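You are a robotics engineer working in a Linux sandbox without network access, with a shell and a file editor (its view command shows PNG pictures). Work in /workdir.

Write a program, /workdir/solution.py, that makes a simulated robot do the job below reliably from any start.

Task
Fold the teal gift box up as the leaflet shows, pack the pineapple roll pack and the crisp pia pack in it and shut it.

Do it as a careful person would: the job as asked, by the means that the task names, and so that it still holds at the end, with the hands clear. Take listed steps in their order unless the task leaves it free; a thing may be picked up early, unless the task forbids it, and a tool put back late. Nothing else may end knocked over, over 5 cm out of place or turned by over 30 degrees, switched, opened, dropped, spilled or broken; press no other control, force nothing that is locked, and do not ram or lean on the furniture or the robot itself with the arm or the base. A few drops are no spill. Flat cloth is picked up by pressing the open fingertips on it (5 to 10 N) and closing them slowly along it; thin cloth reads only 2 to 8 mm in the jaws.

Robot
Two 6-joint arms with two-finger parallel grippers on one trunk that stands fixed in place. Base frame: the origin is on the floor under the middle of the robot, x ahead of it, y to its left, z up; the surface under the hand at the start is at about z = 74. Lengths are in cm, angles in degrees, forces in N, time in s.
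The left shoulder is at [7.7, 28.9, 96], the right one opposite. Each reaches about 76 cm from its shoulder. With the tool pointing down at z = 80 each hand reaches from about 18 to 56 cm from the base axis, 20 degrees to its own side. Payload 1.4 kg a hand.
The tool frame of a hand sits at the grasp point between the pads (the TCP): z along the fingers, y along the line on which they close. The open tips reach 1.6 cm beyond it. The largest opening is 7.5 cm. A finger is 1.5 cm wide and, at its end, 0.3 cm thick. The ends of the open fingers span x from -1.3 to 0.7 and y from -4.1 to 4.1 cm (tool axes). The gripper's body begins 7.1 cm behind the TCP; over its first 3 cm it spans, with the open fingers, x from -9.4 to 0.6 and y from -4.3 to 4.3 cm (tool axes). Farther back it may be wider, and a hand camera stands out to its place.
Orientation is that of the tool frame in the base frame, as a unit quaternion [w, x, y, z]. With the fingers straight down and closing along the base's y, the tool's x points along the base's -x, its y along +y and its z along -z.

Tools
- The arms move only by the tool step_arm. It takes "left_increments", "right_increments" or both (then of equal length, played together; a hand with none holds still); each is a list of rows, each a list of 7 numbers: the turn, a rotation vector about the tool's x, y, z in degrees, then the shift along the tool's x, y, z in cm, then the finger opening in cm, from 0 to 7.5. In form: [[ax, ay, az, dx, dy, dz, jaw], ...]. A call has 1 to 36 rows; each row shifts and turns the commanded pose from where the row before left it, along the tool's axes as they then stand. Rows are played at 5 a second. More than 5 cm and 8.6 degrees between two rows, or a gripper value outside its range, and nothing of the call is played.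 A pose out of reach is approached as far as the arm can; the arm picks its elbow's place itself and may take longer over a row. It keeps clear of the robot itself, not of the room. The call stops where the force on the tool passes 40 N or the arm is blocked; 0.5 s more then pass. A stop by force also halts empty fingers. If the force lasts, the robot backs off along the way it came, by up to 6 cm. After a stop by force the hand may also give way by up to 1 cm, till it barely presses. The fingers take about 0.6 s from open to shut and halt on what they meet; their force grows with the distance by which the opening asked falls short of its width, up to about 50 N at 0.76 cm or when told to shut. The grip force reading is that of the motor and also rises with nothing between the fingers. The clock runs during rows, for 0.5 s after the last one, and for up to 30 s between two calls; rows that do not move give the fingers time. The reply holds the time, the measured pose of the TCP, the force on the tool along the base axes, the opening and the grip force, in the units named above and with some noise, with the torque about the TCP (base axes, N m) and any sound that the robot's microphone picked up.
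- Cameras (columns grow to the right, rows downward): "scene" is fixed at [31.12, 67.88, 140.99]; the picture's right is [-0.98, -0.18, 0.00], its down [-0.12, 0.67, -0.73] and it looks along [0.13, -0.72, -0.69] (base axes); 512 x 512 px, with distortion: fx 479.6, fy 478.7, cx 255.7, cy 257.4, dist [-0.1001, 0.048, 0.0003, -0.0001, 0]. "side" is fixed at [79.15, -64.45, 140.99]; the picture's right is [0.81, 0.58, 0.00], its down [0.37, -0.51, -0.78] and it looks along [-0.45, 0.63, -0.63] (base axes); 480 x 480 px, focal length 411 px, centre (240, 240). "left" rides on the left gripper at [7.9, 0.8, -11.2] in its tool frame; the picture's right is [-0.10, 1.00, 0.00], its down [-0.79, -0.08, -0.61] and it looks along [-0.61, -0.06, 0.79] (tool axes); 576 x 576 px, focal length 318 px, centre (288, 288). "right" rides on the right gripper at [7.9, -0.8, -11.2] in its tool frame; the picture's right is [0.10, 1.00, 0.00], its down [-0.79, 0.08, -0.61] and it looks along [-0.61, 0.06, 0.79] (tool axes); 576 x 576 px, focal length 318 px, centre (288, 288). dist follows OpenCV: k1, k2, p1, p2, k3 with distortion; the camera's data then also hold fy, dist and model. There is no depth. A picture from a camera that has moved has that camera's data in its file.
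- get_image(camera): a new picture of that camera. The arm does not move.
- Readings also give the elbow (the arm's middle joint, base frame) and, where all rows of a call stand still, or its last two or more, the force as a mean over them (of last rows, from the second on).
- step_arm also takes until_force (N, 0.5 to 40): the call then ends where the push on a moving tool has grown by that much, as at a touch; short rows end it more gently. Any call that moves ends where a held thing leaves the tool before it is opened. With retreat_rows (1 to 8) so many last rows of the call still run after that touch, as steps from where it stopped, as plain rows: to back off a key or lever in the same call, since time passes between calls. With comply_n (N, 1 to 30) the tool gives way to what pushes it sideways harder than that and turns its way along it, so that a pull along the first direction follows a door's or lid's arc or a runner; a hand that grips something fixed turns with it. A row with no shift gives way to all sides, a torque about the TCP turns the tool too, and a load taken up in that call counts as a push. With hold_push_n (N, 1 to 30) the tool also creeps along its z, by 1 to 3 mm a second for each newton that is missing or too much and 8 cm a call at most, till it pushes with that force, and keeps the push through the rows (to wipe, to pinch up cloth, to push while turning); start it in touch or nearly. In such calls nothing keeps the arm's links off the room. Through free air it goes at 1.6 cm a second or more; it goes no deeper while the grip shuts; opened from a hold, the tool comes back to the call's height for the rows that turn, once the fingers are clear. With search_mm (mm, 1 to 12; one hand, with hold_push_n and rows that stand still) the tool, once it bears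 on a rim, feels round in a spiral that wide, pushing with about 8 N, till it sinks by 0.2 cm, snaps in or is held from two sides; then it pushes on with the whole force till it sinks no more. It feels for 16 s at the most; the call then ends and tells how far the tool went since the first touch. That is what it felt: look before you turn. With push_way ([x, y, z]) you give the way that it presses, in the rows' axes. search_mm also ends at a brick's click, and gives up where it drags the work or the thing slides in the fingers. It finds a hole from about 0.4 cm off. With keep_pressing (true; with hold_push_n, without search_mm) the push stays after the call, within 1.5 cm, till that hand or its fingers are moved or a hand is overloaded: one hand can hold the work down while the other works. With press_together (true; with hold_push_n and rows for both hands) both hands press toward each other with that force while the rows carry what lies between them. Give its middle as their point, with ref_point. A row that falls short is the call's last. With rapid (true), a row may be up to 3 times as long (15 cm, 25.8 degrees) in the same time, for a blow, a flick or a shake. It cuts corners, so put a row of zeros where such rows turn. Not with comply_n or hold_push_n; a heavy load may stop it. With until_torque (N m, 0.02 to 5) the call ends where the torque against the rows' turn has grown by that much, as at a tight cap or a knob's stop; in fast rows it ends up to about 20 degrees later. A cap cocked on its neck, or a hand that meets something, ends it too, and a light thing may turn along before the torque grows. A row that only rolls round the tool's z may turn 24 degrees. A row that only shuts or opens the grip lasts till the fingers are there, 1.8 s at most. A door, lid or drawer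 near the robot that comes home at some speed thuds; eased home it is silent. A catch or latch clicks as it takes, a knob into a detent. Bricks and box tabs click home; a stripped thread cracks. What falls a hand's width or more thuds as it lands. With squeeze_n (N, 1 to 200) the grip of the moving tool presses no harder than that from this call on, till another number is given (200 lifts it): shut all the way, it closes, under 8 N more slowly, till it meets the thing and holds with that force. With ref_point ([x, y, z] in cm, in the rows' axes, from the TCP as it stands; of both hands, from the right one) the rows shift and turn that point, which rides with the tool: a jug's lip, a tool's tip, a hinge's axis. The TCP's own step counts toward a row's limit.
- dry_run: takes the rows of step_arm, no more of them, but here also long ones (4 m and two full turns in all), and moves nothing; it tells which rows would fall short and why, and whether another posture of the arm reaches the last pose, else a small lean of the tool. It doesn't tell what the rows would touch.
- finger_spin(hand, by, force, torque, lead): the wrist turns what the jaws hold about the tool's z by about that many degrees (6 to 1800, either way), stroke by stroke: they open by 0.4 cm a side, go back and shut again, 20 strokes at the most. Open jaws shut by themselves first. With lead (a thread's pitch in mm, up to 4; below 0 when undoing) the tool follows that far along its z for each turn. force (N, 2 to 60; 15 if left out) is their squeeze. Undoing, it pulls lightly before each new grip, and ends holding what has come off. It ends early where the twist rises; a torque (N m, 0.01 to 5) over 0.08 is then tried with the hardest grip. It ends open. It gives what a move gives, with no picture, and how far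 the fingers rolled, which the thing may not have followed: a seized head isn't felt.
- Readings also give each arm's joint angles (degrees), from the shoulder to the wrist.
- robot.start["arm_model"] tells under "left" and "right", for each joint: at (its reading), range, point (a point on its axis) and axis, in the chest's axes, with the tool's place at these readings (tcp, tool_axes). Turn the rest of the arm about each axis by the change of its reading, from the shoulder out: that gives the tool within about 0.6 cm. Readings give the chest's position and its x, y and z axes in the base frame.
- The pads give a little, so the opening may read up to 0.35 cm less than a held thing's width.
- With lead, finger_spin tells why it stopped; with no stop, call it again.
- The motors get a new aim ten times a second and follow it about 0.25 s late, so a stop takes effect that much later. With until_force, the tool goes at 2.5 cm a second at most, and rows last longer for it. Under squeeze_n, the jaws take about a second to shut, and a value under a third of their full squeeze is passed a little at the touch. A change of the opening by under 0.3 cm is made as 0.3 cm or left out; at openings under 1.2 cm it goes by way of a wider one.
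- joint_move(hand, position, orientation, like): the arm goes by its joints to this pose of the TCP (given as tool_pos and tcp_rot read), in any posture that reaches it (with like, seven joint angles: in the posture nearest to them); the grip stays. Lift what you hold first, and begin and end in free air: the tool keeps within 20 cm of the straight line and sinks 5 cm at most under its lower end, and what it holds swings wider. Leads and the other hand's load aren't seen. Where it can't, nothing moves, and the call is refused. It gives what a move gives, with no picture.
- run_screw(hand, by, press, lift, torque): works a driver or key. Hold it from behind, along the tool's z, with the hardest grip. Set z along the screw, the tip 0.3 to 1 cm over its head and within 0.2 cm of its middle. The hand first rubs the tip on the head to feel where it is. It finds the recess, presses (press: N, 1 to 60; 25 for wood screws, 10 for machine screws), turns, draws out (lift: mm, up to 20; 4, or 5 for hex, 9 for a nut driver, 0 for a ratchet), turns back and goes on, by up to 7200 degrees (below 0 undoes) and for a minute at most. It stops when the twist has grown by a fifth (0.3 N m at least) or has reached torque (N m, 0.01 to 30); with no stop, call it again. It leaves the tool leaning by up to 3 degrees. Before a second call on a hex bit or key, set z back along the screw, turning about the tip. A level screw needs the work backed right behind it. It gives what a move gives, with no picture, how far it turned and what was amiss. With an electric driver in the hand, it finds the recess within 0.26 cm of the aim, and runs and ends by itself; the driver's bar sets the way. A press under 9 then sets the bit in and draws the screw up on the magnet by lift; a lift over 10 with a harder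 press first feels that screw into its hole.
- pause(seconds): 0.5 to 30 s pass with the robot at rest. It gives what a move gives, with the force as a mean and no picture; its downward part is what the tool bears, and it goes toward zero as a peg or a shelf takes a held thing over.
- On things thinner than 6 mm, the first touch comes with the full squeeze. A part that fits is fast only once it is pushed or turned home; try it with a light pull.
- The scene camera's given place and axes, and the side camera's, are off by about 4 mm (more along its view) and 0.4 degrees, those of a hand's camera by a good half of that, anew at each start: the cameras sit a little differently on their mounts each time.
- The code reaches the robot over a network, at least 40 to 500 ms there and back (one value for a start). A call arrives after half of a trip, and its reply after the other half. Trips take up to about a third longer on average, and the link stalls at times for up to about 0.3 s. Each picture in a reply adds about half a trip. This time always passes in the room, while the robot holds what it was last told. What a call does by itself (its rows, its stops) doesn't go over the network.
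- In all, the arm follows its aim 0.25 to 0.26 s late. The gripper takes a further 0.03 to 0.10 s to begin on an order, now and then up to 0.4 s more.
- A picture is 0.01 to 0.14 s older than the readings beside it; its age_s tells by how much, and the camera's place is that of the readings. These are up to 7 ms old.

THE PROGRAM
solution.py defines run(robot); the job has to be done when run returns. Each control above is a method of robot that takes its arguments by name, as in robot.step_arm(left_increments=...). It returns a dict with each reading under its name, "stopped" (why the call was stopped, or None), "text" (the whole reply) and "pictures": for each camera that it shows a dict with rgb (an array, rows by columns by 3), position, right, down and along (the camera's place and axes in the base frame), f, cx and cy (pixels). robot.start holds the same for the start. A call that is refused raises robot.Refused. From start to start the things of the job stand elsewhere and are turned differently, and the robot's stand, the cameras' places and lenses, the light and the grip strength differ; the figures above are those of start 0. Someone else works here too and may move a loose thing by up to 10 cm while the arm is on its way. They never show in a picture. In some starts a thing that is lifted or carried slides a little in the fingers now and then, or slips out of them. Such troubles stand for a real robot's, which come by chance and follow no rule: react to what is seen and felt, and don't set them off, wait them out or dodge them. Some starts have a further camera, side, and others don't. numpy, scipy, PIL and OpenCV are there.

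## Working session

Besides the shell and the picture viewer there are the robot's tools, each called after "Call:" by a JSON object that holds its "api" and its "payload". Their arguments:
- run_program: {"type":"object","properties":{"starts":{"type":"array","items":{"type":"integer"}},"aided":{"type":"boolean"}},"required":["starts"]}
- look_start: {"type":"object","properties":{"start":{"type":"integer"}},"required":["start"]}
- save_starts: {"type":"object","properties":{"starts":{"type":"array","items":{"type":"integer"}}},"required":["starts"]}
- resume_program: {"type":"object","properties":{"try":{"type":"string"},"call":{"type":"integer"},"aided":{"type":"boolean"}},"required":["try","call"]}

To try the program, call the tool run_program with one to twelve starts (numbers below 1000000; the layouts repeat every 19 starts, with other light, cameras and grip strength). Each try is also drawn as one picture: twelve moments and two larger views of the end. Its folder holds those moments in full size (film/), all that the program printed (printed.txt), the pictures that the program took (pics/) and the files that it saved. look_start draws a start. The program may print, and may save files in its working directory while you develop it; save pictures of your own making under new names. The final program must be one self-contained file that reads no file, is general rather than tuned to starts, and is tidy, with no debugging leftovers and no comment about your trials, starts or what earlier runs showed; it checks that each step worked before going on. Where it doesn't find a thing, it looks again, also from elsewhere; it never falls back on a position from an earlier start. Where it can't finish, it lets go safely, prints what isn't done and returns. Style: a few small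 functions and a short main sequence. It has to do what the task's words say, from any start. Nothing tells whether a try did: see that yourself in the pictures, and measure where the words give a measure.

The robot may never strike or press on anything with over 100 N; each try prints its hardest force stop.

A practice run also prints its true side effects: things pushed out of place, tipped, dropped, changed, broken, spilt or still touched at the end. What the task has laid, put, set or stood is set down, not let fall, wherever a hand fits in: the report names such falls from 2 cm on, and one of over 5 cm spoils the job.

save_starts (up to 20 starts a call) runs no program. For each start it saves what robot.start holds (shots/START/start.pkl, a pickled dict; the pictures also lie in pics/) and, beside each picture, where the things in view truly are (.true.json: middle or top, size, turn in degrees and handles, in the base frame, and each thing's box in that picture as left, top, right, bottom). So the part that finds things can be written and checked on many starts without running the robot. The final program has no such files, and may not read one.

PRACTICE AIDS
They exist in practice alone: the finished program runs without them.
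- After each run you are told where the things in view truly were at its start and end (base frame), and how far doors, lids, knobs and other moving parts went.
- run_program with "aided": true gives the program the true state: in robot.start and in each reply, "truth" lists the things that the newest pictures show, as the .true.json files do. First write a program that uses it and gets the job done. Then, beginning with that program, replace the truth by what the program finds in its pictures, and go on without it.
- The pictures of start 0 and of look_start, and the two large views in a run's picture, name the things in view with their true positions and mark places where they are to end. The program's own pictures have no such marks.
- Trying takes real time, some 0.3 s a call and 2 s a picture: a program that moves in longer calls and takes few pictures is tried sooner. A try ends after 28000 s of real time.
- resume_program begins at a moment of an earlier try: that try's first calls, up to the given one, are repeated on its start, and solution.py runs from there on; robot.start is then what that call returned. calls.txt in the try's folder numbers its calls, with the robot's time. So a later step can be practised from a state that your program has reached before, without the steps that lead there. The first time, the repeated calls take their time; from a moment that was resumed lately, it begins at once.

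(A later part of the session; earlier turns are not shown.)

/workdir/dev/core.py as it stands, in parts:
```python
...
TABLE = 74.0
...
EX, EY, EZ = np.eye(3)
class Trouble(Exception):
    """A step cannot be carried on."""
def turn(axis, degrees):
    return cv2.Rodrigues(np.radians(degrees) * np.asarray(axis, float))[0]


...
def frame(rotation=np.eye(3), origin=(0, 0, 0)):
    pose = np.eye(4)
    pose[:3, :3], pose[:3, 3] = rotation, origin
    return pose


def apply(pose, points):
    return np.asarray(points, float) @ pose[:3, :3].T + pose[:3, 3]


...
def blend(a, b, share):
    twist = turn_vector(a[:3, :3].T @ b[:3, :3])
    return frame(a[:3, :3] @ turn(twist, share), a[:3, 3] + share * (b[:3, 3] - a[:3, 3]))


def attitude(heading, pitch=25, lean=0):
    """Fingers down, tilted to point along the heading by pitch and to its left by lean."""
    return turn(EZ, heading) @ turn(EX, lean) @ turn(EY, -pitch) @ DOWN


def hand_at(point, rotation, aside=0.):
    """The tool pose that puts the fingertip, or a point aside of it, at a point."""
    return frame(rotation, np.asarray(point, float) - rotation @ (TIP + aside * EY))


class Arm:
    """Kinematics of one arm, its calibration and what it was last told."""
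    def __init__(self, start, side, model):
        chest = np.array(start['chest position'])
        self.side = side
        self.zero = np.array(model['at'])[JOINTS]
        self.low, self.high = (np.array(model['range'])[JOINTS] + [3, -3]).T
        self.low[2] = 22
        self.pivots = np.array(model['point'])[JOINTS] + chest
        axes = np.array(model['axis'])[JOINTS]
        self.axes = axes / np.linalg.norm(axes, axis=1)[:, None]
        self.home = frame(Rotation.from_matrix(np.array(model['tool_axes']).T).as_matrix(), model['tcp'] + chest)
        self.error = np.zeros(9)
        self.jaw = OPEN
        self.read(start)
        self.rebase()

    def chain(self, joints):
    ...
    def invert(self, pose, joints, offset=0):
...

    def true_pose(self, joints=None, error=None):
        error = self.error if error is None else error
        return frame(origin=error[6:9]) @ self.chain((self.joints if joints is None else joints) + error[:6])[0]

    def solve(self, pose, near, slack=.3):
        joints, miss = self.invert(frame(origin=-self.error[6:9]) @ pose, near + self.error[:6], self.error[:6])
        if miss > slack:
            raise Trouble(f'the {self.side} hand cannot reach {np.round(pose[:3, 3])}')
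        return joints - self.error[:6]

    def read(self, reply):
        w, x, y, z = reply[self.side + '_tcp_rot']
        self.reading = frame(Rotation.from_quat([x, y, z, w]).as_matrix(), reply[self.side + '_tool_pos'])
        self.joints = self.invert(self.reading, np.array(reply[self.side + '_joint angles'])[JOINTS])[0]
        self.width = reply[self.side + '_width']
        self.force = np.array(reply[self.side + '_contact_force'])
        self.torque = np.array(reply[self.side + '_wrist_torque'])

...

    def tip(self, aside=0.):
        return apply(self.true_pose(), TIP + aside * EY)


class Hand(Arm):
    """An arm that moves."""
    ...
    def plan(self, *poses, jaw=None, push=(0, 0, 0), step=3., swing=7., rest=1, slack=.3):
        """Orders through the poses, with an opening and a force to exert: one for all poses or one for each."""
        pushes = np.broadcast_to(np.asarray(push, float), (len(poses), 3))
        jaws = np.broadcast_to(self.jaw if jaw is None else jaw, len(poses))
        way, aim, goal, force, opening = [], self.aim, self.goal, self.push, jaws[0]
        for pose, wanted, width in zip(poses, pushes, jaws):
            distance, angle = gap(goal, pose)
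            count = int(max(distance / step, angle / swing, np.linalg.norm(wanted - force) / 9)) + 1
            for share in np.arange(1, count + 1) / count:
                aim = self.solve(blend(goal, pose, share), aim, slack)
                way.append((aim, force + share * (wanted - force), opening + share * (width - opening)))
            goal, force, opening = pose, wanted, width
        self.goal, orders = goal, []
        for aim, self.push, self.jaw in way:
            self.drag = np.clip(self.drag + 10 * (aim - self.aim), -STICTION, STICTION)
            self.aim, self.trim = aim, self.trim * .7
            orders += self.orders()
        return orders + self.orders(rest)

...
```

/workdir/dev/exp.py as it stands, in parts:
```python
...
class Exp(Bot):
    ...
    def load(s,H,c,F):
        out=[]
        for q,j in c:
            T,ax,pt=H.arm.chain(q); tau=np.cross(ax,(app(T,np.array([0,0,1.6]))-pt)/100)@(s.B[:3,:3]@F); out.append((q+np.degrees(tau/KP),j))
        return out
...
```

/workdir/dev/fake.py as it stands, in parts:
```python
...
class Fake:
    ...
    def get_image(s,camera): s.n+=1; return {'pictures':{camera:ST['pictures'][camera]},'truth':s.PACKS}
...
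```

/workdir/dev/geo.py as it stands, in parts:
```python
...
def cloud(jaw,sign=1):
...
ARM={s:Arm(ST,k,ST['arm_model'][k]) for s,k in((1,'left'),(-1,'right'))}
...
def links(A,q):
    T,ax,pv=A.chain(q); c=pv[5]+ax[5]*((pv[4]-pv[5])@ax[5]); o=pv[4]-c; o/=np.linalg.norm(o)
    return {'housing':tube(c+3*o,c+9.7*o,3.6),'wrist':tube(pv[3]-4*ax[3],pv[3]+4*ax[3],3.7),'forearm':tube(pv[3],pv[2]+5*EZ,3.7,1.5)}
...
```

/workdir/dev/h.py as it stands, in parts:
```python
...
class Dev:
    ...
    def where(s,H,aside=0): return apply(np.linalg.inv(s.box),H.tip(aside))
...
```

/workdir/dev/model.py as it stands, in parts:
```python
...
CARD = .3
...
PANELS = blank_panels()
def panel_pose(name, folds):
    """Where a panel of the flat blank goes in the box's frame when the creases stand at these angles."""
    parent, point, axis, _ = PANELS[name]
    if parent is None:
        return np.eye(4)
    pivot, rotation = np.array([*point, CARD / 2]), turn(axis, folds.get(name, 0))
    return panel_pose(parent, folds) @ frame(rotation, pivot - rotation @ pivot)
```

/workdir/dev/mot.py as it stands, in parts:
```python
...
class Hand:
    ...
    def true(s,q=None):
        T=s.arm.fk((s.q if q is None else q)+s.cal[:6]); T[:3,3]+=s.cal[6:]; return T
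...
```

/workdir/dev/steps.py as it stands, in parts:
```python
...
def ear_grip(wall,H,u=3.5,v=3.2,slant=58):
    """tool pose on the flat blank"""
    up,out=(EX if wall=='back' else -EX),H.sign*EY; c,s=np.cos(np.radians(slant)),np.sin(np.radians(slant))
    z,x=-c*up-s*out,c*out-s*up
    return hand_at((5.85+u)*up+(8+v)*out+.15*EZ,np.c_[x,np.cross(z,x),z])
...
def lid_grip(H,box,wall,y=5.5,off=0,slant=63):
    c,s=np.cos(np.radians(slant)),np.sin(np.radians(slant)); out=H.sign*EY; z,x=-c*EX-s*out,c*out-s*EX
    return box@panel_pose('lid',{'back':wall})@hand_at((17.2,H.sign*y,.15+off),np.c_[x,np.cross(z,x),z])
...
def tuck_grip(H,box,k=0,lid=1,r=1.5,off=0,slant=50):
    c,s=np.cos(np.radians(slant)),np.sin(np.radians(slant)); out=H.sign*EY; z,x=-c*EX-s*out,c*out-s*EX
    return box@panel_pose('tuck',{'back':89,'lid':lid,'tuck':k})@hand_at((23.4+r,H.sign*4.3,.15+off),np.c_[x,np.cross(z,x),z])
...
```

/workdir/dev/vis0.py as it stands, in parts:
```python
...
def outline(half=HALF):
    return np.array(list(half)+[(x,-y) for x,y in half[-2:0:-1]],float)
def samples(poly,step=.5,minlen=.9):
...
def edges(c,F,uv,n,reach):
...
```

```bash
cd /workdir && python3 - <<'E'
import re
s=open('dev/core.py').read()
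s=s.replace('''    def true_pose(self, joints=None, error=None):
        error = self.error if error is None else error
        return frame(origin=error[6:9]) @ self.chain((self.joints if joints is None else joints) + error[:6])[0]

    def solve(self, pose, near, slack=.3):
        joints, miss = self.invert(frame(origin=-self.error[6:9]) @ pose, near + self.error[:6], self.error[:6])
        if miss > slack:
            raise Trouble(f'the {self.side} hand cannot reach {np.round(pose[:3, 3])}')
        return joints - self.error[:6]
''','''    def droop(self, joints):
        """How far the hand's weight bends the wrist beyond its reading."""
        pose, axes, pivots = self.chain(joints)
        return .09 * np.cross(apply(pose, (-2, 0, -14)) - pivots[3], -EZ) @ axes[3] * np.eye(6)[3]

    def true_pose(self, joints=None, error=None):
        joints = self.joints if joints is None else joints
        error = self.error if error is None else error
        return frame(origin=error[6:]) @ self.chain(joints + error[:6] + self.droop(joints))[0]

    def solve(self, pose, near):
        """The joint readings at which the tool truly has this pose, and by how much they miss it."""
        offset = self.error[:6] + self.droop(near)
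        joints, miss = self.invert(frame(origin=-self.error[6:]) @ pose, near + offset, offset)
        return joints - self.error[:6] - self.droop(joints - offset), miss
''')
s=s.replace('''                aim = self.solve(blend(goal, pose, share), aim, slack)
''','''                aim, miss = self.solve(blend(goal, pose, share), aim)
                if miss > slack:
                    raise Trouble(f'the {self.side} hand cannot reach {np.round(pose[:3, 3])}')
''')
open('dev/core.py','w').write(s)
E
cat > dev/sight.py <<'E'
from model import *
from scipy.ndimage import map_coordinates
from scipy.spatial import cKDTree

FOLDS = list(PANELS)[1:]
FINGER = np.array([(.55, 4.53, -1), (.55, 4.07, 1.55), (.55, 3.8, 1.6), (-.3, 3.78, 1.6), (-2, 3.78, -.3)])
SHRINK = 3


def twist(numbers):
    return frame(turn(numbers[3:6], 1), numbers[:3])


def place(x, y, yaw):
    return frame(turn(EZ, yaw), (x, y, TABLE))


def along_outline(corners, spacing):
    """Evenly spaced points of a line through the corners, and the way that it runs at each."""
    points, ways = [], []
    for a, b in zip(corners, corners[1:]):
        count = int(np.linalg.norm(b - a) / spacing) + 1
        points += [a + (b - a) * (i + .5) / count for i in range(count)]
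        ways += count * [(b - a) / np.linalg.norm(b - a)]
    return np.array(points), np.array(ways)


RIMS = [along_outline(np.array([(x, y, CARD / 2) for x, y in outline + outline[:1]]), .7) for *_, outline in PANELS.values()]
RIM, RIM_WAY = map(np.vstack, zip(*RIMS))
RIM_PANEL = np.repeat(np.arange(len(RIMS)), [len(points) for points, _ in RIMS])


def box_rims(box, folds):
    """The points along all panels' rims, with the rims' ways and the panels' normals there."""
    poses = np.array([box @ panel_pose(name, folds) for name in PANELS])[RIM_PANEL]
    points, ways = (np.einsum('nij,nj->ni', poses[:, :3, :3], vectors) for vectors in (RIM, RIM_WAY))
    return points + poses[:, :3, 3], ways, poses[:, :3, 2]


def sample(image, pixels):
    return map_coordinates(image, [pixels[..., 1], pixels[..., 0]], order=1, output=float)


def square_to(ways):
    return ways[:, ::-1] * [1, -1] / (np.linalg.norm(ways, axis=1, keepdims=True) + 1e-9)


class View:
    """A picture with its camera."""

    def __init__(self, camera, picture):
        self.camera, self.lens = camera, picture
        axes = np.array([picture['right'], picture['down'], picture['along']]).T
        self.given = self.pose = frame(Rotation.from_matrix(axes).as_matrix(), picture['position'])
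        self.red, self.green, self.blue = cv2.GaussianBlur(picture['rgb'].astype(np.float32), (0, 0), .7).transpose(2, 0, 1) + 8

    def project(self, points, pose=None):
        """Pixels and depths of points."""
        pose, lens = self.pose if pose is None else pose, self.lens
        local = (points - pose[:3, 3]) @ pose[:3, :3]
        rays = local[..., :2] / np.maximum(local[..., 2:], .5)
        if 'dist' in lens:
            radius = np.minimum((rays ** 2).sum(-1, keepdims=True), 1)
            rays = rays * (1 + lens['dist'][0] * radius + lens['dist'][1] * radius ** 2)
        return rays * (lens['f'], lens.get('fy', lens['f'])) + (lens['cx'] - .5, lens['cy'] - .5), local[..., 2]

    def sort_pixels(self, arms):
        """Tell card (1) from what lies beside it (-1); the robot hides both (0)."""
        teal = (self.green > 1.43 * self.red) & (self.blue < 1.3 * self.green)
        teal = cv2.morphologyEx(teal.astype(np.uint8), cv2.MORPH_OPEN, np.ones((3, 3)))
        self.clear = (np.maximum(self.red, self.green) > 78).astype(np.uint8)
        for pixel, depth in zip(*self.project(arms)):
            if depth > 7:
                cv2.circle(self.clear, pixel.astype(int), int(5.5 * self.lens['f'] / depth), 0, -1)
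        self.evidence = np.where(teal, 1, -1. * self.clear).astype(np.float32)
        self.coarse = cv2.resize(self.evidence, None, fx=1 / SHRINK, fy=1 / SHRINK, interpolation=cv2.INTER_AREA)
        self.trace_edges(teal)

    def trace_edges(self, teal):
        """Where the card ends against something other than the robot, finer than a pixel."""
        contours = [line[:, 0] for line in cv2.findContours(teal, cv2.RETR_LIST, cv2.CHAIN_APPROX_NONE)[0] if len(line) > 30]
        points = np.vstack(contours + [np.zeros((1, 2))])
        normals = square_to(np.vstack([np.roll(line, 3, 0) - np.roll(line, -3, 0) for line in contours] + [np.zeros((1, 2))]))
        across = points[:, None] + normals[:, None] * np.arange(-3, 7.1, .5)[:, None]
        red, green = sample(self.red, across) + 1e-6, sample(self.green, across)
        tint = green - red * (green[:, 14:].sum(1) / red[:, 14:].sum(1))[:, None]
        share = np.clip(tint[:, 1:14] / np.maximum(tint[:, :2].mean(1, keepdims=True), 1), 0, 1)
        keep = (sample(self.clear, across[:, 17]) > .5) & (tint[:, :2].mean(1) > .25 * green[:, :2].mean(1))
        self.edges = np.c_[points + normals * (share.sum(1, keepdims=True) / 2 - 2.75), normals][keep]

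    def faces(self, rims, pose=None):
        """Pixels and depths of the rims of those faces of the card that are turned to the camera."""
        points, _, normals = rims
        eye = (self.pose if pose is None else pose)[:3, 3]
        side = np.sign(((eye - points) * normals).sum(1, keepdims=True))
        return *self.project(points + side * normals * CARD / 2, pose), side

    def paint(self, pixels, shrink=1):
        mask = np.zeros((self.coarse if shrink > 1 else self.evidence).shape, np.uint8)
        corners = (((pixels + .5) / shrink - .5) * 8).astype(np.int32)
        for number in range(len(PANELS)):
            cv2.fillPoly(mask, [corners[RIM_PANEL == number]], 1, shift=3)
        return mask

    def agreement(self, rims):
        """The card that a box of this shape explains, less the surroundings that it covers, in square cm."""
        pixels, depths, _ = self.faces(rims)
        return (self.paint(pixels, SHRINK) * self.coarse).sum() * (SHRINK * np.abs(depths).mean() / self.lens['f']) ** 2

    def silhouette(self, rims):
        """The rim points that lie on the box's outline in the picture: numbers, pixels, outward normals and depths."""
        pixels, depths, side = self.faces(rims)
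        normals = -side * square_to(self.faces((rims[0] + .01 * rims[1], *rims[1:]))[0] - pixels)
        mask, size = self.paint(pixels), np.array(self.evidence.shape[::-1])
        covered = sample(mask, pixels[:, None] + normals[:, None] * np.array([-3, -1.5, 2.5, 5, 8])[:, None]) > .5
        shown = (covered == [1, 1, 0, 0, 0]).all(1) & (depths > 5) & ((pixels > 8) & (pixels < size - 8)).all(1)
        return np.flatnonzero(shown), pixels[shown], normals[shown], depths[shown]

    def match(self, rims, reach):
        """Pair points of the box's outline with the nearest edges that run alike."""
        numbers, pixels, normals, depths = self.silhouette(rims)
        scale = np.array([1, 1, 1.5 * reach, 1.5 * reach])
        distances, nearest = cKDTree(self.edges * scale).query(np.c_[pixels, normals] * scale)
        near = distances < reach
        return numbers[near], self.edges[nearest[near], :2], normals[near], np.hypot(1, .12 * self.lens['f'] / depths[near])


def finger_mount(views, mount):
    """Correct a hand camera's place on the gripper by where it sees the open fingers."""
    light = np.log(np.percentile([view.green for view in views], 70, axis=0))
    points, ways = along_outline(FINGER, .15)
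    points, ways = np.r_[points, points * (1, -1, 1)], np.r_[ways, ways * (-1, 1, -1)]
    normals = square_to(views[0].project(points + .01 * ways, mount)[0] - views[0].project(points, mount)[0])
    grid = np.mgrid[-5:6, -5:6, -5:6].reshape(3, -1).T
    for step in .12, .03:
        pixels = views[0].project(points - step * grid[:, None], mount)[0]
        contrast = np.minimum(sample(light, pixels - 1.5 * normals) - sample(light, pixels + 1.5 * normals), .7)
        mount = frame(origin=step * grid[contrast.sum(1).argmax()]) @ mount
    return mount
E
dev/py - <<'E'
import pickle,time
from sight import *
np.set_printoptions(precision=2,suppress=True,linewidth=220)
print([np.sign(cv2.contourArea(np.array(p[3],np.float32),True)) for p in PANELS.values()],len(RIM))
ims=[]
for s in (0,13,2):
    start,box,data=pickle.load(open(f'runs/087_start{s}/data.pkl','rb'))
    for side in('left','right'):
        A=Arm(start,side,start['arm_model'][side]); v=View(side,start['pictures'][side]); mount=np.linalg.inv(A.reading)@v.pose
        t=time.time(); m=finger_mount([v],mount); print(s,side,m[:3,3]-mount[:3,3],time.time()-t)
        im=cv2.resize(start['pictures'][side]['rgb'],None,fx=3,fy=3,interpolation=cv2.INTER_CUBIC)
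        P=along_outline(FINGER,.15)[0]
        for u in v.project(np.r_[P,P*(1,-1,1)],m)[0]: cv2.circle(im,((u+.5)*3).astype(int),1,(255,0,0),-1)
        ims.append(im[700:900,500:1250])
cv2.imwrite('/tmp/a.png',np.vstack([np.hstack(ims[i:i+2]) for i in(0,2,4)])[...,::-1])
E
```

```text
[np.float64(-1.0), np.float64(-1.0), np.float64(-1.0), np.float64(-1.0), np.float64(-1.0), np.float64(-1.0), np.float64(-1.0), np.float64(-1.0), np.float64(-1.0), np.float64(-1.0), np.float64(-1.0), np.float64(-1.0), np.float64(-1.0), np.float64(-1.0), np.float64(-1.0), np.float64(-1.0), np.float64(-1.0)] 836
0 left [ 0.27 -0.09 -0.15] 0.03743386268615723
0 right [ 0.33  0.06 -0.15] 0.030623197555541992
13 left [ 0.   -0.09 -0.3 ] 0.02013397216796875
13 right [ 0.18  0.15 -0.21] 0.022723913192749023
2 left [ 0.09  0.24 -0.03] 0.022291183471679688
2 right [ 0.09  0.03 -0.12] 0.019311189651489258
```

View /tmp/a.png

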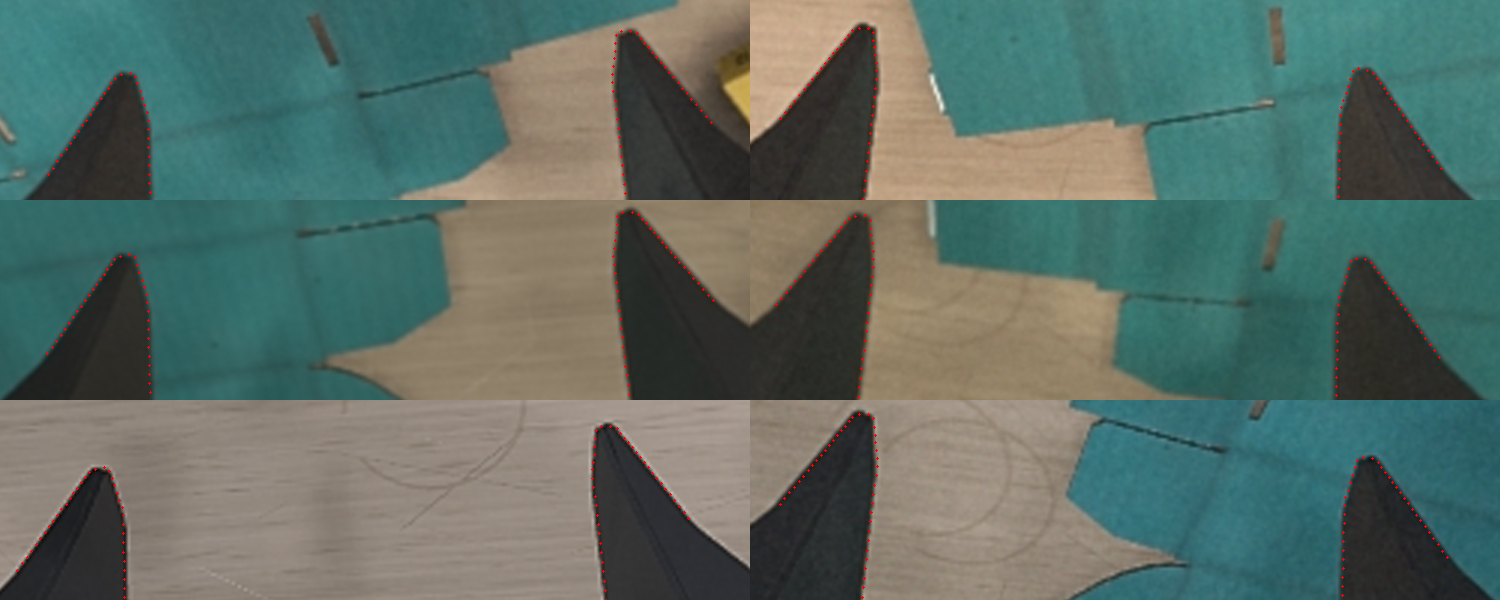

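```bash
cd /workdir && dev/py - <<'E'
import pickle,time
from sight import *
np.set_printoptions(precision=2,suppress=True,linewidth=220)
for side in('left','right'):
    M=[]
    for s in range(19):
        start=pickle.load(open(f'shots/{s}/start.pkl','rb'))
        A=Arm(start,side,start['arm_model'][side]); v=View(side,start['pictures'][side]); mount=np.linalg.inv(A.reading)@v.pose
        M.append(finger_mount([v],mount)[:3,3])
    print(side,np.median(M,0),np.mean(M,0),np.std(M,0)); print(np.array(M).T)
E
```

```text
left [  8.     0.69 -11.29] [  8.     0.74 -11.18] [0.18 0.16 0.22]
[[  8.28   7.87   8.12   8.19   8.02   7.92   7.95   8.     7.9    8.15   7.71   7.88   7.62   8.03   8.25   7.96   8.34   7.84   8.01]
 [  0.65   0.63   0.98   0.49   0.51   0.68   0.69   0.83   0.89   0.62   0.78   0.64   0.63   0.6    0.77   0.79   1.12   0.85   0.84]
 [-11.29 -11.29 -11.15 -11.22 -11.37 -11.34 -11.23 -11.42 -10.6  -10.8  -10.91 -11.07 -10.88 -11.42 -11.3  -11.09 -11.4  -11.31 -11.29]]
right [  8.11  -0.77 -11.38] [  8.12  -0.77 -11.35] [0.16 0.06 0.15]
[[  8.23   8.07   8.05   7.82   8.08   8.11   8.17   7.88   8.5    8.24   8.07   8.11   8.11   8.07   7.85   8.13   8.31   8.28   8.13]
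 [ -0.81  -0.72  -0.82  -0.73  -0.66  -0.84  -0.83  -0.82  -0.84  -0.85  -0.72  -0.77  -0.79  -0.74  -0.61  -0.82  -0.71  -0.75  -0.73]
 [-11.34 -11.43 -11.32 -11.34 -11.06 -11.33 -11.58 -11.03 -11.52 -11.37 -11.52 -11.41 -11.21 -11.43 -11.07 -11.47 -11.44 -11.39 -11.38]]
```

```bash
cd /workdir && sed -i 's/^FINGER = .*/FINGER = np.array([(.55, 4.49, -1), (.55, 4.03, 1.55), (.55, 3.76, 1.6), (-.3, 3.74, 1.6), (-2, 3.74, -.3)])/' dev/sight.py && cat >> dev/sight.py <<'E'


class Tracker:
    """What is known of the box's place and creases and of the cameras' errors: a mean and its covariance."""
    ARM_ERROR = [1, .5, .6, 4, 2, 2.5, 1.8, .5, .4] + 3 * [.13] + 3 * [.22]
    STAND_ERROR = 3 * [.5] + 3 * [.45] + 3 * [0] + 3 * [.04] + 3 * [.03]

    def __init__(self, robot, hands):
        self.robot, self.hands = robot, {hand.side: hand for hand in hands}
        self.cameras = list(robot.start['pictures'])
        self.mounts = {side: np.linalg.inv(hand.reading) @ View(side, robot.start['pictures'][side]).given for side, hand in self.hands.items()}
        self.given_mounts = dict(self.mounts)
        self.names = ['x', 'y', 'yaw', *FOLDS, *[(camera, i) for camera in self.cameras for i in range(15)]]
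        self.prior = np.hstack([np.zeros(3 + len(FOLDS))] + [self.ARM_ERROR if camera in self.hands else self.STAND_ERROR for camera in self.cameras])
        self.state, self.covariance = np.zeros(len(self.names)), np.diag(self.prior ** 2)
        self.views = []

    def __getitem__(self, name):
        return self.state[self.names.index(name)]

    def spread(self, name):
        i = self.names.index(name)
        return np.sqrt(self.covariance[i, i])

    def doubt(self, name, spread, expected=None):
        """Forget what was seen of a number, which is now thought to be about as expected."""
        i = self.names.index(name)
        self.covariance[i] = self.covariance[:, i] = 0
        self.covariance[i, i] = spread ** 2
        self.state[i] = self.state[i] if expected is None else expected

    @property
    def box(self):
        return place(*self.state[:3])

    @property
    def folds(self):
        return dict(zip(FOLDS, self.state[3:]))

    def rims(self, state):
        return box_rims(place(*state[:3]), dict(zip(FOLDS, state[3:])))

    def camera_pose(self, view, state):
        error, slop = np.split(state[self.names.index((view.camera, 0)):][:15], [9])
        if view.camera in self.hands:
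            return self.hands[view.camera].true_pose(view.joints, error) @ self.mounts[view.camera] @ twist(slop)
        return view.given @ twist(error) @ twist(slop)

    def view(self, camera, picture=None):
        view = View(camera, picture or self.robot.get_image(camera=camera)['pictures'][camera])
        if camera in self.hands:
            hand = self.hands[camera]
            view.joints = hand.invert(view.given @ np.linalg.inv(self.given_mounts[camera]), hand.joints)[0]
        view.pose = self.camera_pose(view, self.state)
        view.sort_pixels(np.vstack([hand.links() for side, hand in self.hands.items() if side != camera]))
        return view

    def search(self, views, reach, sweep):
        """Try places and turns of the box all about, and take the one that covers the most card."""
        inner = box_rims(np.eye(4), self.folds)[0]
        inner = np.vstack([.7 * inner[RIM_PANEL == i] + .3 * inner[RIM_PANEL == i].mean(0) for i in range(len(PANELS))])[::5]
        for step, reach, sweep in (2.5, reach, sweep), (.8, 3, 12):
            shifts = np.mgrid[-reach:reach + .1:step, -reach:reach + .1:step, 0:1].reshape(3, -1).T
            turns, scores = np.arange(-sweep, sweep + 1, 4 * step), []
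            for yaw in turns:
                points = apply(place(*self.state[:3] + (0, 0, yaw)), inner) + shifts[:, None]
                scores.append(sum(sample(view.coarse, view.project(points)[0] / SHRINK).sum(1) for view in views))
            best_turn, best_shift = np.unravel_index(np.argmax(scores), np.shape(scores))
            self.state[:3] += (*shifts[best_shift, :2], turns[best_turn])

    def scan(self, views):
        """A rough fit by area, one doubtful number after the other."""
        spreads = np.sqrt(np.diag(self.covariance))
        doubtful = [i for i in np.argsort(-spreads) if i < 3 + len(FOLDS) and spreads[i] > (.5 if i < 2 else 2 if i == 2 else 5)]

        def merit(state):
            rims = self.rims(state)
            return sum(view.agreement(rims) for view in views) - (((state - self.state)[doubtful] / spreads[doubtful]) ** 2).sum() / 2

        state = self.state.copy()
        for steps in np.linspace(-3, 3, 9), np.linspace(-1.2, 1.2, 7), np.linspace(-.4, .4, 5):
            for i in doubtful:
                state = max(state + np.outer(steps * spreads[i], np.eye(len(state))[i]), key=merit)
        return state

    def offsets(self, views, matches, state):
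        """How far each matched point of the outline lies outside its edge, in units of the edge's noise."""
        rims = self.rims(state)
        return np.hstack([((view.faces([part[numbers] for part in rims], self.camera_pose(view, state))[0] - edges) * normals).sum(1) / noise
                          for view, (numbers, edges, normals, noise) in zip(views, matches)])

    def fit(self, views, reaches=(16, 10, 6, 4, 3)):
        """Weigh the pictures' edges against what was known before."""
        for i, name in enumerate(self.names):
            if name[0] in self.cameras and name[1] >= 9:
                self.doubt(name, self.prior[i], 0)
        live = np.flatnonzero(np.diag(self.covariance) > 0)
        known, state = np.linalg.inv(self.covariance[np.ix_(live, live)]), self.scan(views)
        for reach in reaches:
            rims = self.rims(state)
            for view in views:
                view.pose = self.camera_pose(view, state)
            matches = [view.match(rims, reach) for view in views]
            offsets = self.offsets(views, matches, state)
            slope = np.array([self.offsets(views, matches, state + .01 * unit) - offsets for unit in np.eye(len(state))[live]]).T / .01
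            change = np.zeros(len(live))
            for _ in range(6):
                weighted = slope.T * .25 / (1 + ((offsets + slope @ change) / (reach / 5)) ** 2)
                information = weighted @ slope + known
                change = -np.linalg.solve(information, weighted @ offsets + known @ (state - self.state)[live])
            state[live] += change
        self.state, self.covariance[np.ix_(live, live)] = state, np.linalg.inv(information)
E
python3 - <<'E'
s=open('/workdir/dev/core.py').read()
s=s.replace('''    def tip(self, aside=0.):
''','''    def links(self):
        """Points along the arm from the shoulder to the wrist."""
        pivots = self.chain(self.joints)[2]
        return np.vstack([np.linspace(pivots[i], pivots[i + 1], 7) for i in (1, 2)])

    def tip(self, aside=0.):
''')
open('/workdir/dev/core.py','w').write(s)
E
cat > dev/ovl.py <<'E'
from sight import *
import sight
def overlay(T,v,state=None,size=None):
    state=T.state if state is None else state
    im=v.lens['rgb'].copy(); rims=T.rims(state); im[(v.clear==0)&(v.evidence==0)]//=2
    for u in v.edges[:,:2]: im[tuple(np.clip(u[::-1].round().astype(int),0,len(im)-1))]=(255,255,0)
    for u in v.silhouette(rims)[1]: cv2.circle(im,u.round().astype(int),1,(255,0,0),-1)
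    return cv2.resize(im,(size,size),interpolation=cv2.INTER_AREA) if size else im
def sheet(ims,cols=4):
    ims=ims+[0*ims[0]]*(-len(ims)%cols); cv2.imwrite('/tmp/a.png',np.vstack([np.hstack(ims[i:i+cols]) for i in range(0,len(ims),cols)])[...,::-1])
class Still:
    def __init__(s,start): s.start=start
E
cat > dev/k3.py <<'E'
import pickle,time,json,glob
from ovl import *
np.set_printoptions(precision=2,suppress=True,linewidth=220)
ims=[]
for s in range(19):
    start=pickle.load(open(f'shots/{s}/start.pkl','rb')); R=Still(start); hands=[Hand(R,h) for h in('left','right')]; T=Tracker(R,hands); t0=time.time()
    t=next(t for f in glob.glob(f'shots/{s}/pics/*.true.json') for t in json.load(open(f))['things'] if t['name']=='teal gift box'); tr=np.array([*t['centre'][:2],t['yaw']+90])
    V=[T.view(c,p) for c,p in start['pictures'].items() if c!='side']
    T.state[:3]=38,0,0; T.search(V,22.5,180); a=T.state[:3]-tr; t1=time.time()
    for n,sp in zip(('x','y','yaw'),(2,2,5)): T.doubt(n,sp)
    T.fit(V,(40,25,16,10,6,4,3)); print(s,a,T.state[:3]-tr,round(t1-t0,1),round(time.time()-t1,1),[len(v.match(T.rims(T.state),3)[0]) for v in V])
    if s in(4,7,14,17): ims+=[overlay(T,v,size=480) for v in V]
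sheet(ims,3)
E
dev/py dev/k3.py
```

```text
0 [0.1 0.4 1. ] [0.1 0.4 1. ] 0.4 0.5 [0, 0, 0]
1 [ 0.8 -0.2 -1.2] [ 0.8 -0.2 -1.2] 0.4 0.5 [1, 0, 0]
2 [-0.7 -1.3  0.8] [-0.7 -1.3  0.8] 0.4 0.5 [0, 0, 0]
3 [ 0.6  0.7 -1.2] [ 0.6  0.7 -1.2] 0.4 0.4 [0, 0, 0]
4 [-0.8 -1.7  3.2] [-0.8 -1.7  3.2] 0.4 0.5 [0, 0, 0]
5 [ 1.  -0.2 -0.4] [ 1.05 -0.35 -0.79] 0.4 0.5 [2, 0, 0]
6 [ 0.7 -1.3  0.6] [ 0.7 -1.3  0.6] 0.4 0.5 [0, 0, 0]
7 [ 0.  -0.4 -1.2] [ 0.  -0.4 -1.2] 0.4 0.5 [0, 0, 0]
8 [ 0.7  0.4 -1.2] [ 0.7  0.4 -1.2] 0.6 0.5 [0, 0, 0]
9 [ 0.7 -0.4 -1. ] [ 0.7 -0.4 -1. ] 0.4 0.5 [0, 0, 0]
10 [0.6 0.1 0.4] [ 0.6   0.15 -0.26] 0.4 0.5 [1, 0, 0]
11 [-0.1  0.6  1.6] [-0.08  0.45  1.22] 0.4 0.5 [1, 0, 0]
12 [ 0.6  0.8 -2. ] [ 0.6  0.8 -2. ] 0.4 0.5 [0, 0, 0]
13 [ 1.7 -0.9 -2. ] [ 1.68 -0.63 -1.34] 0.4 0.5 [1, 0, 0]
14 [ 0.2  2.1 -4.4] [ 0.25  2.22 -4.09] 0.4 0.5 [1, 0, 0]
15 [-0.5  0.2 -0.4] [-0.5  0.2 -0.4] 0.4 0.5 [0, 0, 0]
16 [-0.2  0.3 -0.2] [-0.29 -0.21 -1.47] 0.4 0.5 [1, 0, 0]
17 [ 1.5 -1.4  1.8] [ 1.5 -1.4  1.8] 0.4 0.5 [0, 0, 0]
18 [ 0.2  0.5 -1.2] [ 0.2  0.5 -1.2] 0.4 0.4 [0, 0, 0]
```

```bash
cd /workdir && sed -i 's/normals = -side \* square_to/normals = side * square_to/' dev/sight.py && dev/py dev/k3.py
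```

```text
0 [0.1 0.4 1. ] [ 0.15  0.21 -0.26] 0.4 0.5 [215, 171, 220]
1 [ 0.8 -0.2 -1.2] [1.04 0.28 0.42] 0.4 0.5 [246, 226, 2]
2 [-0.7 -1.3  0.8] [0.25 0.37 0.28] 0.4 0.5 [236, 195, 95]
3 [ 0.6  0.7 -1.2] [ 0.04  0.37 -0.51] 0.4 0.5 [245, 186, 51]
4 [-0.8 -1.7  3.2] [-0.28  0.02 -0.23] 0.4 0.5 [120, 139, 173]
5 [ 1.  -0.2 -0.4] [-0.34 -0.53  0.02] 0.4 0.5 [175, 162, 197]
6 [ 0.7 -1.3  0.6] [ 0.   -0.3  -0.64] 0.4 0.5 [203, 87, 204]
7 [ 0.  -0.4 -1.2] [ 0.01 -0.13  0.44] 0.4 0.6 [243, 178, 202]
8 [ 0.7  0.4 -1.2] [ 0.14 -0.27 -0.28] 0.4 0.5 [175, 104, 172]
9 [ 0.7 -0.4 -1. ] [-0.1  -0.23 -0.17] 0.4 0.5 [223, 0, 154]
10 [0.6 0.1 0.4] [-0.14  0.38  0.03] 0.4 0.5 [243, 174, 184]
11 [-0.1  0.6  1.6] [-0.22  0.17  0.3 ] 0.4 0.5 [176, 181, 161]
12 [ 0.6  0.8 -2. ] [-0.06 -0.2  -0.21] 0.4 0.5 [196, 194, 112]
13 [ 1.7 -0.9 -2. ] [ 0.26 -0.15 -0.12] 0.4 0.5 [211, 183, 194]
14 [ 0.2  2.1 -4.4] [-1.22  0.47  0.24] 0.4 0.5 [201, 203, 94]
15 [-0.5  0.2 -0.4] [-0.41 -0.07 -0.04] 0.4 0.5 [141, 163, 154]
16 [-0.2  0.3 -0.2] [-0.74  0.21  0.02] 0.5 0.5 [139, 132, 130]
17 [ 1.5 -1.4  1.8] [ 0.81 -0.28  0.36] 0.4 0.5 [207, 0, 114]
18 [ 0.2  0.5 -1.2] [ 0.05  0.7  -0.06] 0.4 0.5 [183, 0, 132]
```

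View /tmp/a.png

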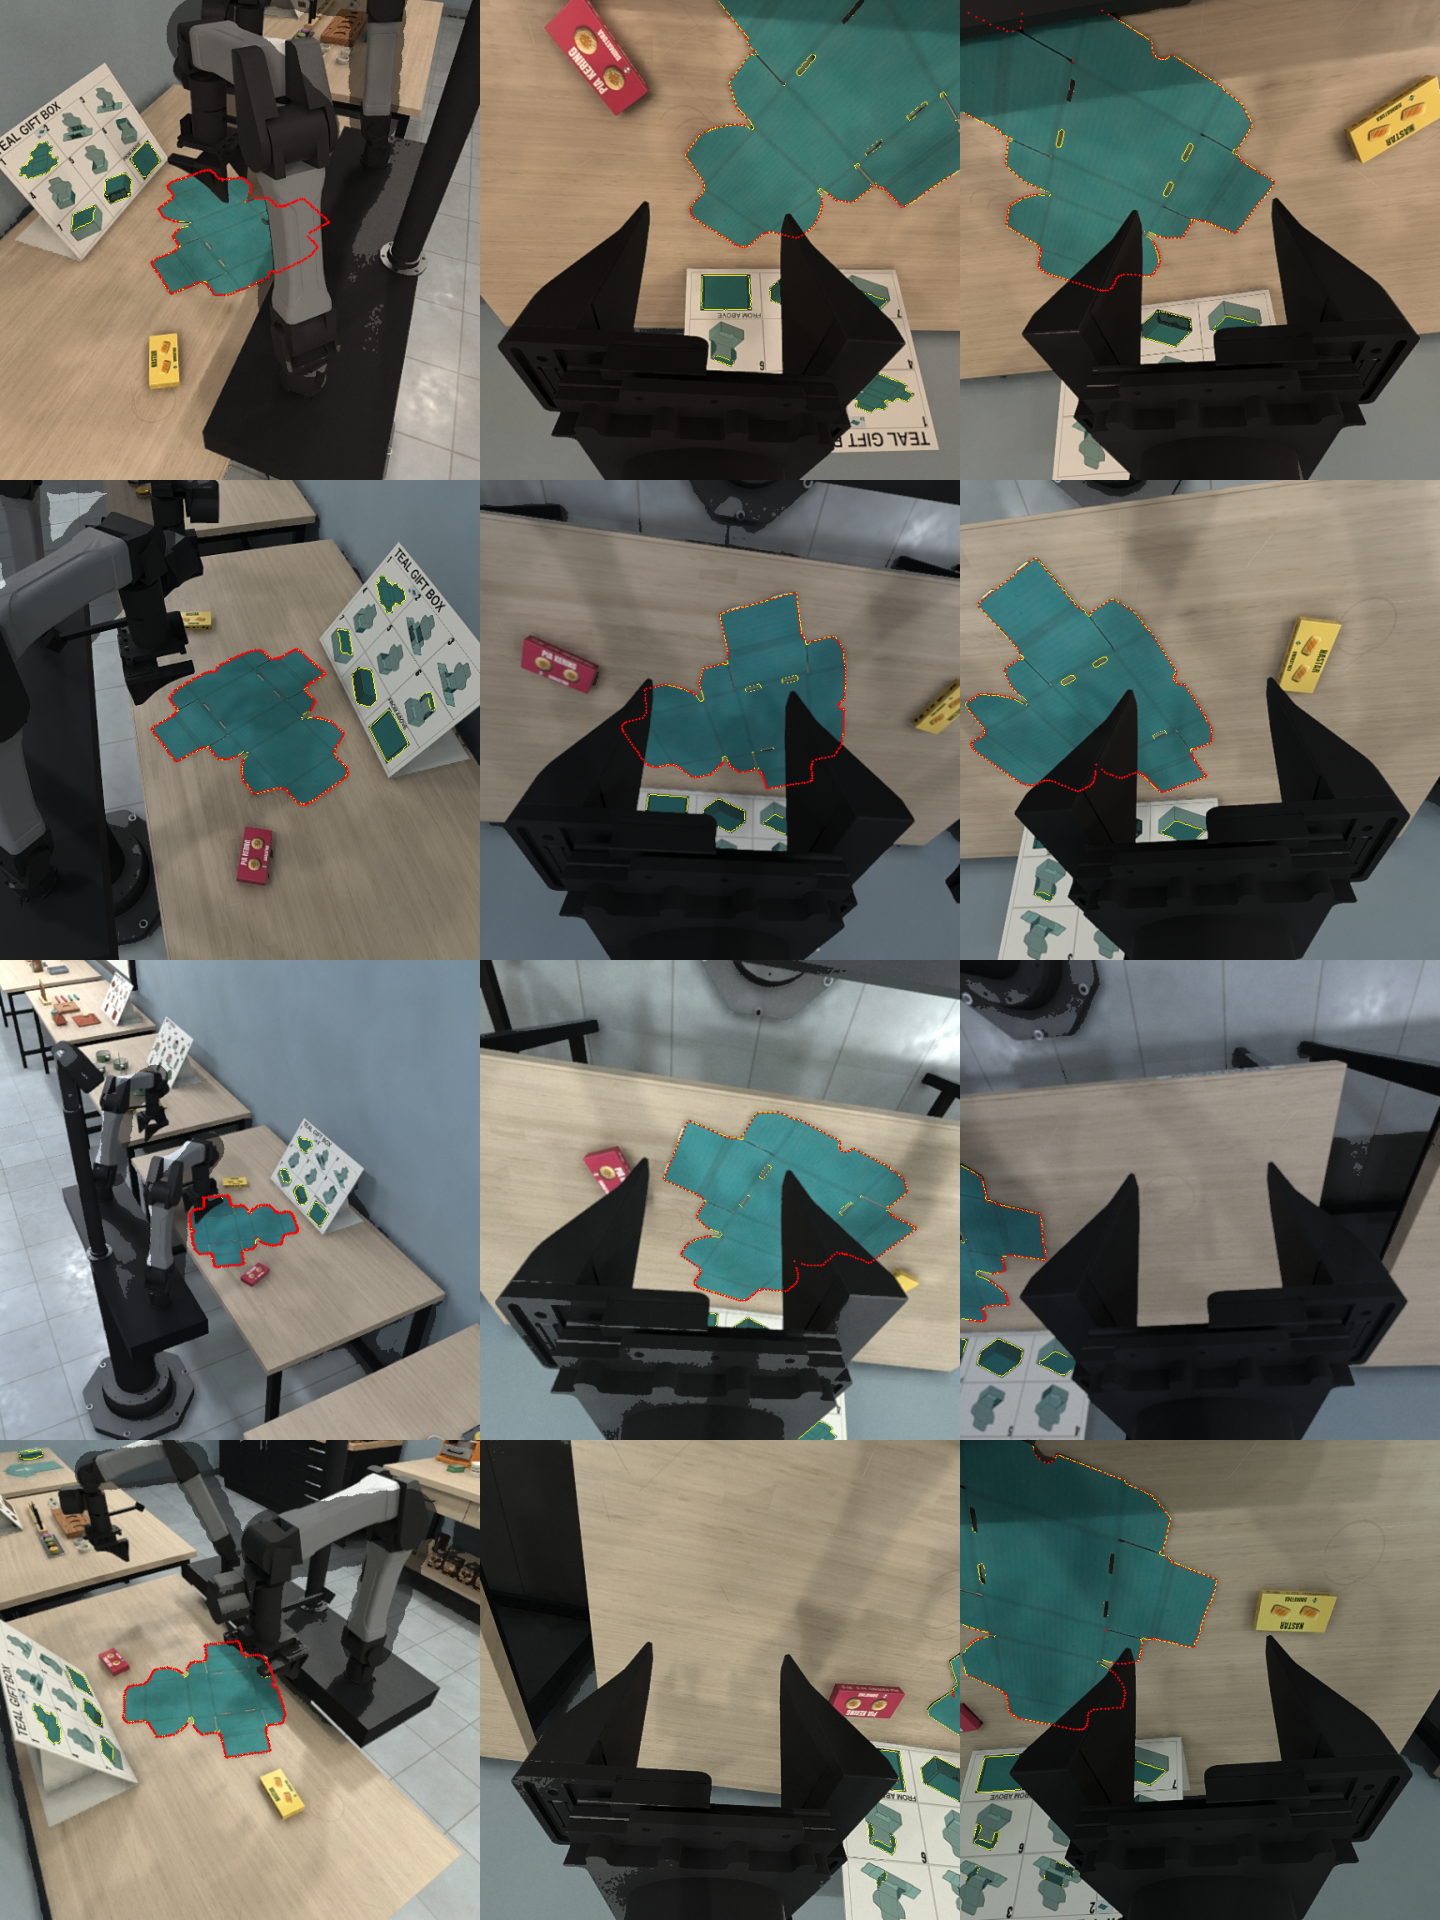

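```bash
cd /workdir
cat > dev/k4.py <<'E'
import pickle,json,glob
from geo import *
from sight import *
import steps
A=ARM[1]; A.sign=1; rng=np.random.default_rng(1)
L=[]
for s in range(19):
    t=next(t for f in glob.glob(f'shots/{s}/pics/*.true.json') for t in json.load(open(f))['things'] if t['name']=='teal gift box'); L.append((*t['centre'][:2],t['yaw']+90))
L+=[(x,-y,-a) for x,y,a in L]
import vis0; OUT=vis0.samples(vis0.outline(),.7)[0]; OUT=np.c_[OUT,0*OUT[:,0]]
def jac(T):
    q,m=A.invert(T,A.invert(T,A.joints)[0]); F,ax,pv=A.chain(q); p=apply(F,TIP)
    return np.r_[np.c_[np.radians(np.cross(ax,p-pv)).T,np.eye(3)],np.c_[ax.T,np.zeros((3,3))]],m,q,pv
B=place(35,0,0); B2=place(42.5,0,0)
W=[hand_at((35,15,74),attitude(0,15,20)),hand_at((26,-3,74),attitude(90,15,20)),hand_at((48,9,74),attitude(-20,15,20)),hand_at((44,10,77),attitude(-90,55,0)),hand_at((40,8,77),attitude(-60,50,0)),hand_at((46,8,86),attitude(-80,57,0)),hand_at((40,20,75),attitude(0,20,-45)),hand_at((41,7,76),attitude(0,31,0)),steps.lid_grip(A,B2,85),steps.tuck_grip(A,B2),
 B@panel_pose('back',{'back':45})@steps.ear_grip('back',A),B@panel_pose('back',{'back':140})@steps.ear_grip('back',A),B2@panel_pose('front',{'front':45})@steps.ear_grip('front',A),B2@panel_pose('front',{'front':140})@steps.ear_grip('front',A)]
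JW=np.vstack([jac(T)[0][:3] for T in W]); C=[]; CL=np.vstack(list(cloud(7.5).values()))
while len(C)<250:
    c=(rng.choice(range(-100,21,10)),rng.choice(range(-10,56,5)),rng.choice(range(-45,46,15)),rng.choice(range(26,50,2)),rng.choice(range(12,28,2)),rng.choice(range(9,18,2)))
    ok=True; vis=[]
    for y in(-9,0,9):
        T=hand_at((c[3],c[4]+y,74+c[5]),attitude(*c[:3])); J,m,q,pv=jac(T); P=apply(T,CL)
        ok&=m<.05 and np.minimum(q-A.low,A.high-q).min()>3 and pv[3][0]>22 and P[:,2].min()>80 and P[:,0].max()<54 and P[:,0].min()>21 and P[:,1].min()>y+6
        if not ok: break
    if not ok: continue
    for x,y,a in L:
        ym=np.clip(apply(place(x,y,a),(5,0,0))[1],-9,9); T=hand_at((c[3],c[4]+ym,74+c[5]),attitude(*c[:3]))
        Q=(apply(place(x,y,a),OUT)-apply(T,(7.9,.8,-11.2)))@T[:3,:3]@np.array([[-.1,1,0],[-.79,-.08,-.61],[-.61,-.06,.79]]).T; u=Q[:,:2]/Q[:,2:]
        vis.append(((Q[:,2]>0)&(abs(u)<.87).all(1)&((u[:,1]<-.1)|((abs(u[:,0])<.2)&(u[:,1]<.35)))).mean())
    if min(vis)<.25: continue
    J=jac(hand_at((c[3],c[4],74+c[5]),attitude(*c[:3])))[0]; w=np.array([1/.17]*3+[1/.27]*3); C.append((tuple(map(int,c)),(J*w[:,None]).T@(J*w[:,None]),min(vis)))
P0=np.diag(1/np.array(Tracker.ARM_ERROR[:9])**2)
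cost=lambda S:np.sqrt(np.trace(JW@np.linalg.inv(P0+sum(C[i][1] for i in S))@JW.T)/len(JW))
for K in(4,6,8):
    S=list(range(K))
    for it in range(3):
        for k in range(K): S[k]=min((i for i in range(len(C)) if i not in S[:k]+S[k+1:]),key=lambda i:cost(S[:k]+[i]+S[k+1:]))
    print(K,round(cost(S),3),[(C[i][0],round(float(C[i][2]),2)) for i in S])
E
time dev/py dev/k4.py
```

```text
4 0.11 [((-10, 55, -15, 40, 14, 11), 0.27), ((-50, 50, -45, 32, 12, 9), 0.34), ((-80, 0, 0, 46, 22, 17), 0.3), ((-70, 15, -30, 38, 22, 9), 0.4)]
6 0.094 [((-10, 55, -15, 40, 14, 11), 0.27), ((-50, 50, -45, 32, 12, 9), 0.34), ((-80, 0, 0, 46, 22, 17), 0.3), ((10, -10, -15, 40, 14, 17), 0.47), ((-70, 15, -30, 38, 22, 9), 0.4), ((-20, 50, 0, 42, 14, 9), 0.28)]
8 0.084 [((-10, 55, -15, 40, 14, 11), 0.27), ((-50, 50, -45, 32, 12, 9), 0.34), ((-20, 50, 0, 42, 14, 9), 0.28), ((-70, 15, -30, 38, 22, 9), 0.4), ((-80, 0, 0, 46, 22, 17), 0.3), ((0, -10, -45, 38, 16, 11), 0.53), ((10, -10, -15, 40, 14, 17), 0.47), ((-80, 50, 45, 42, 20, 13), 0.37)]
real	0m10.625s
user	0m10.018s
sys	0m0.066s
```

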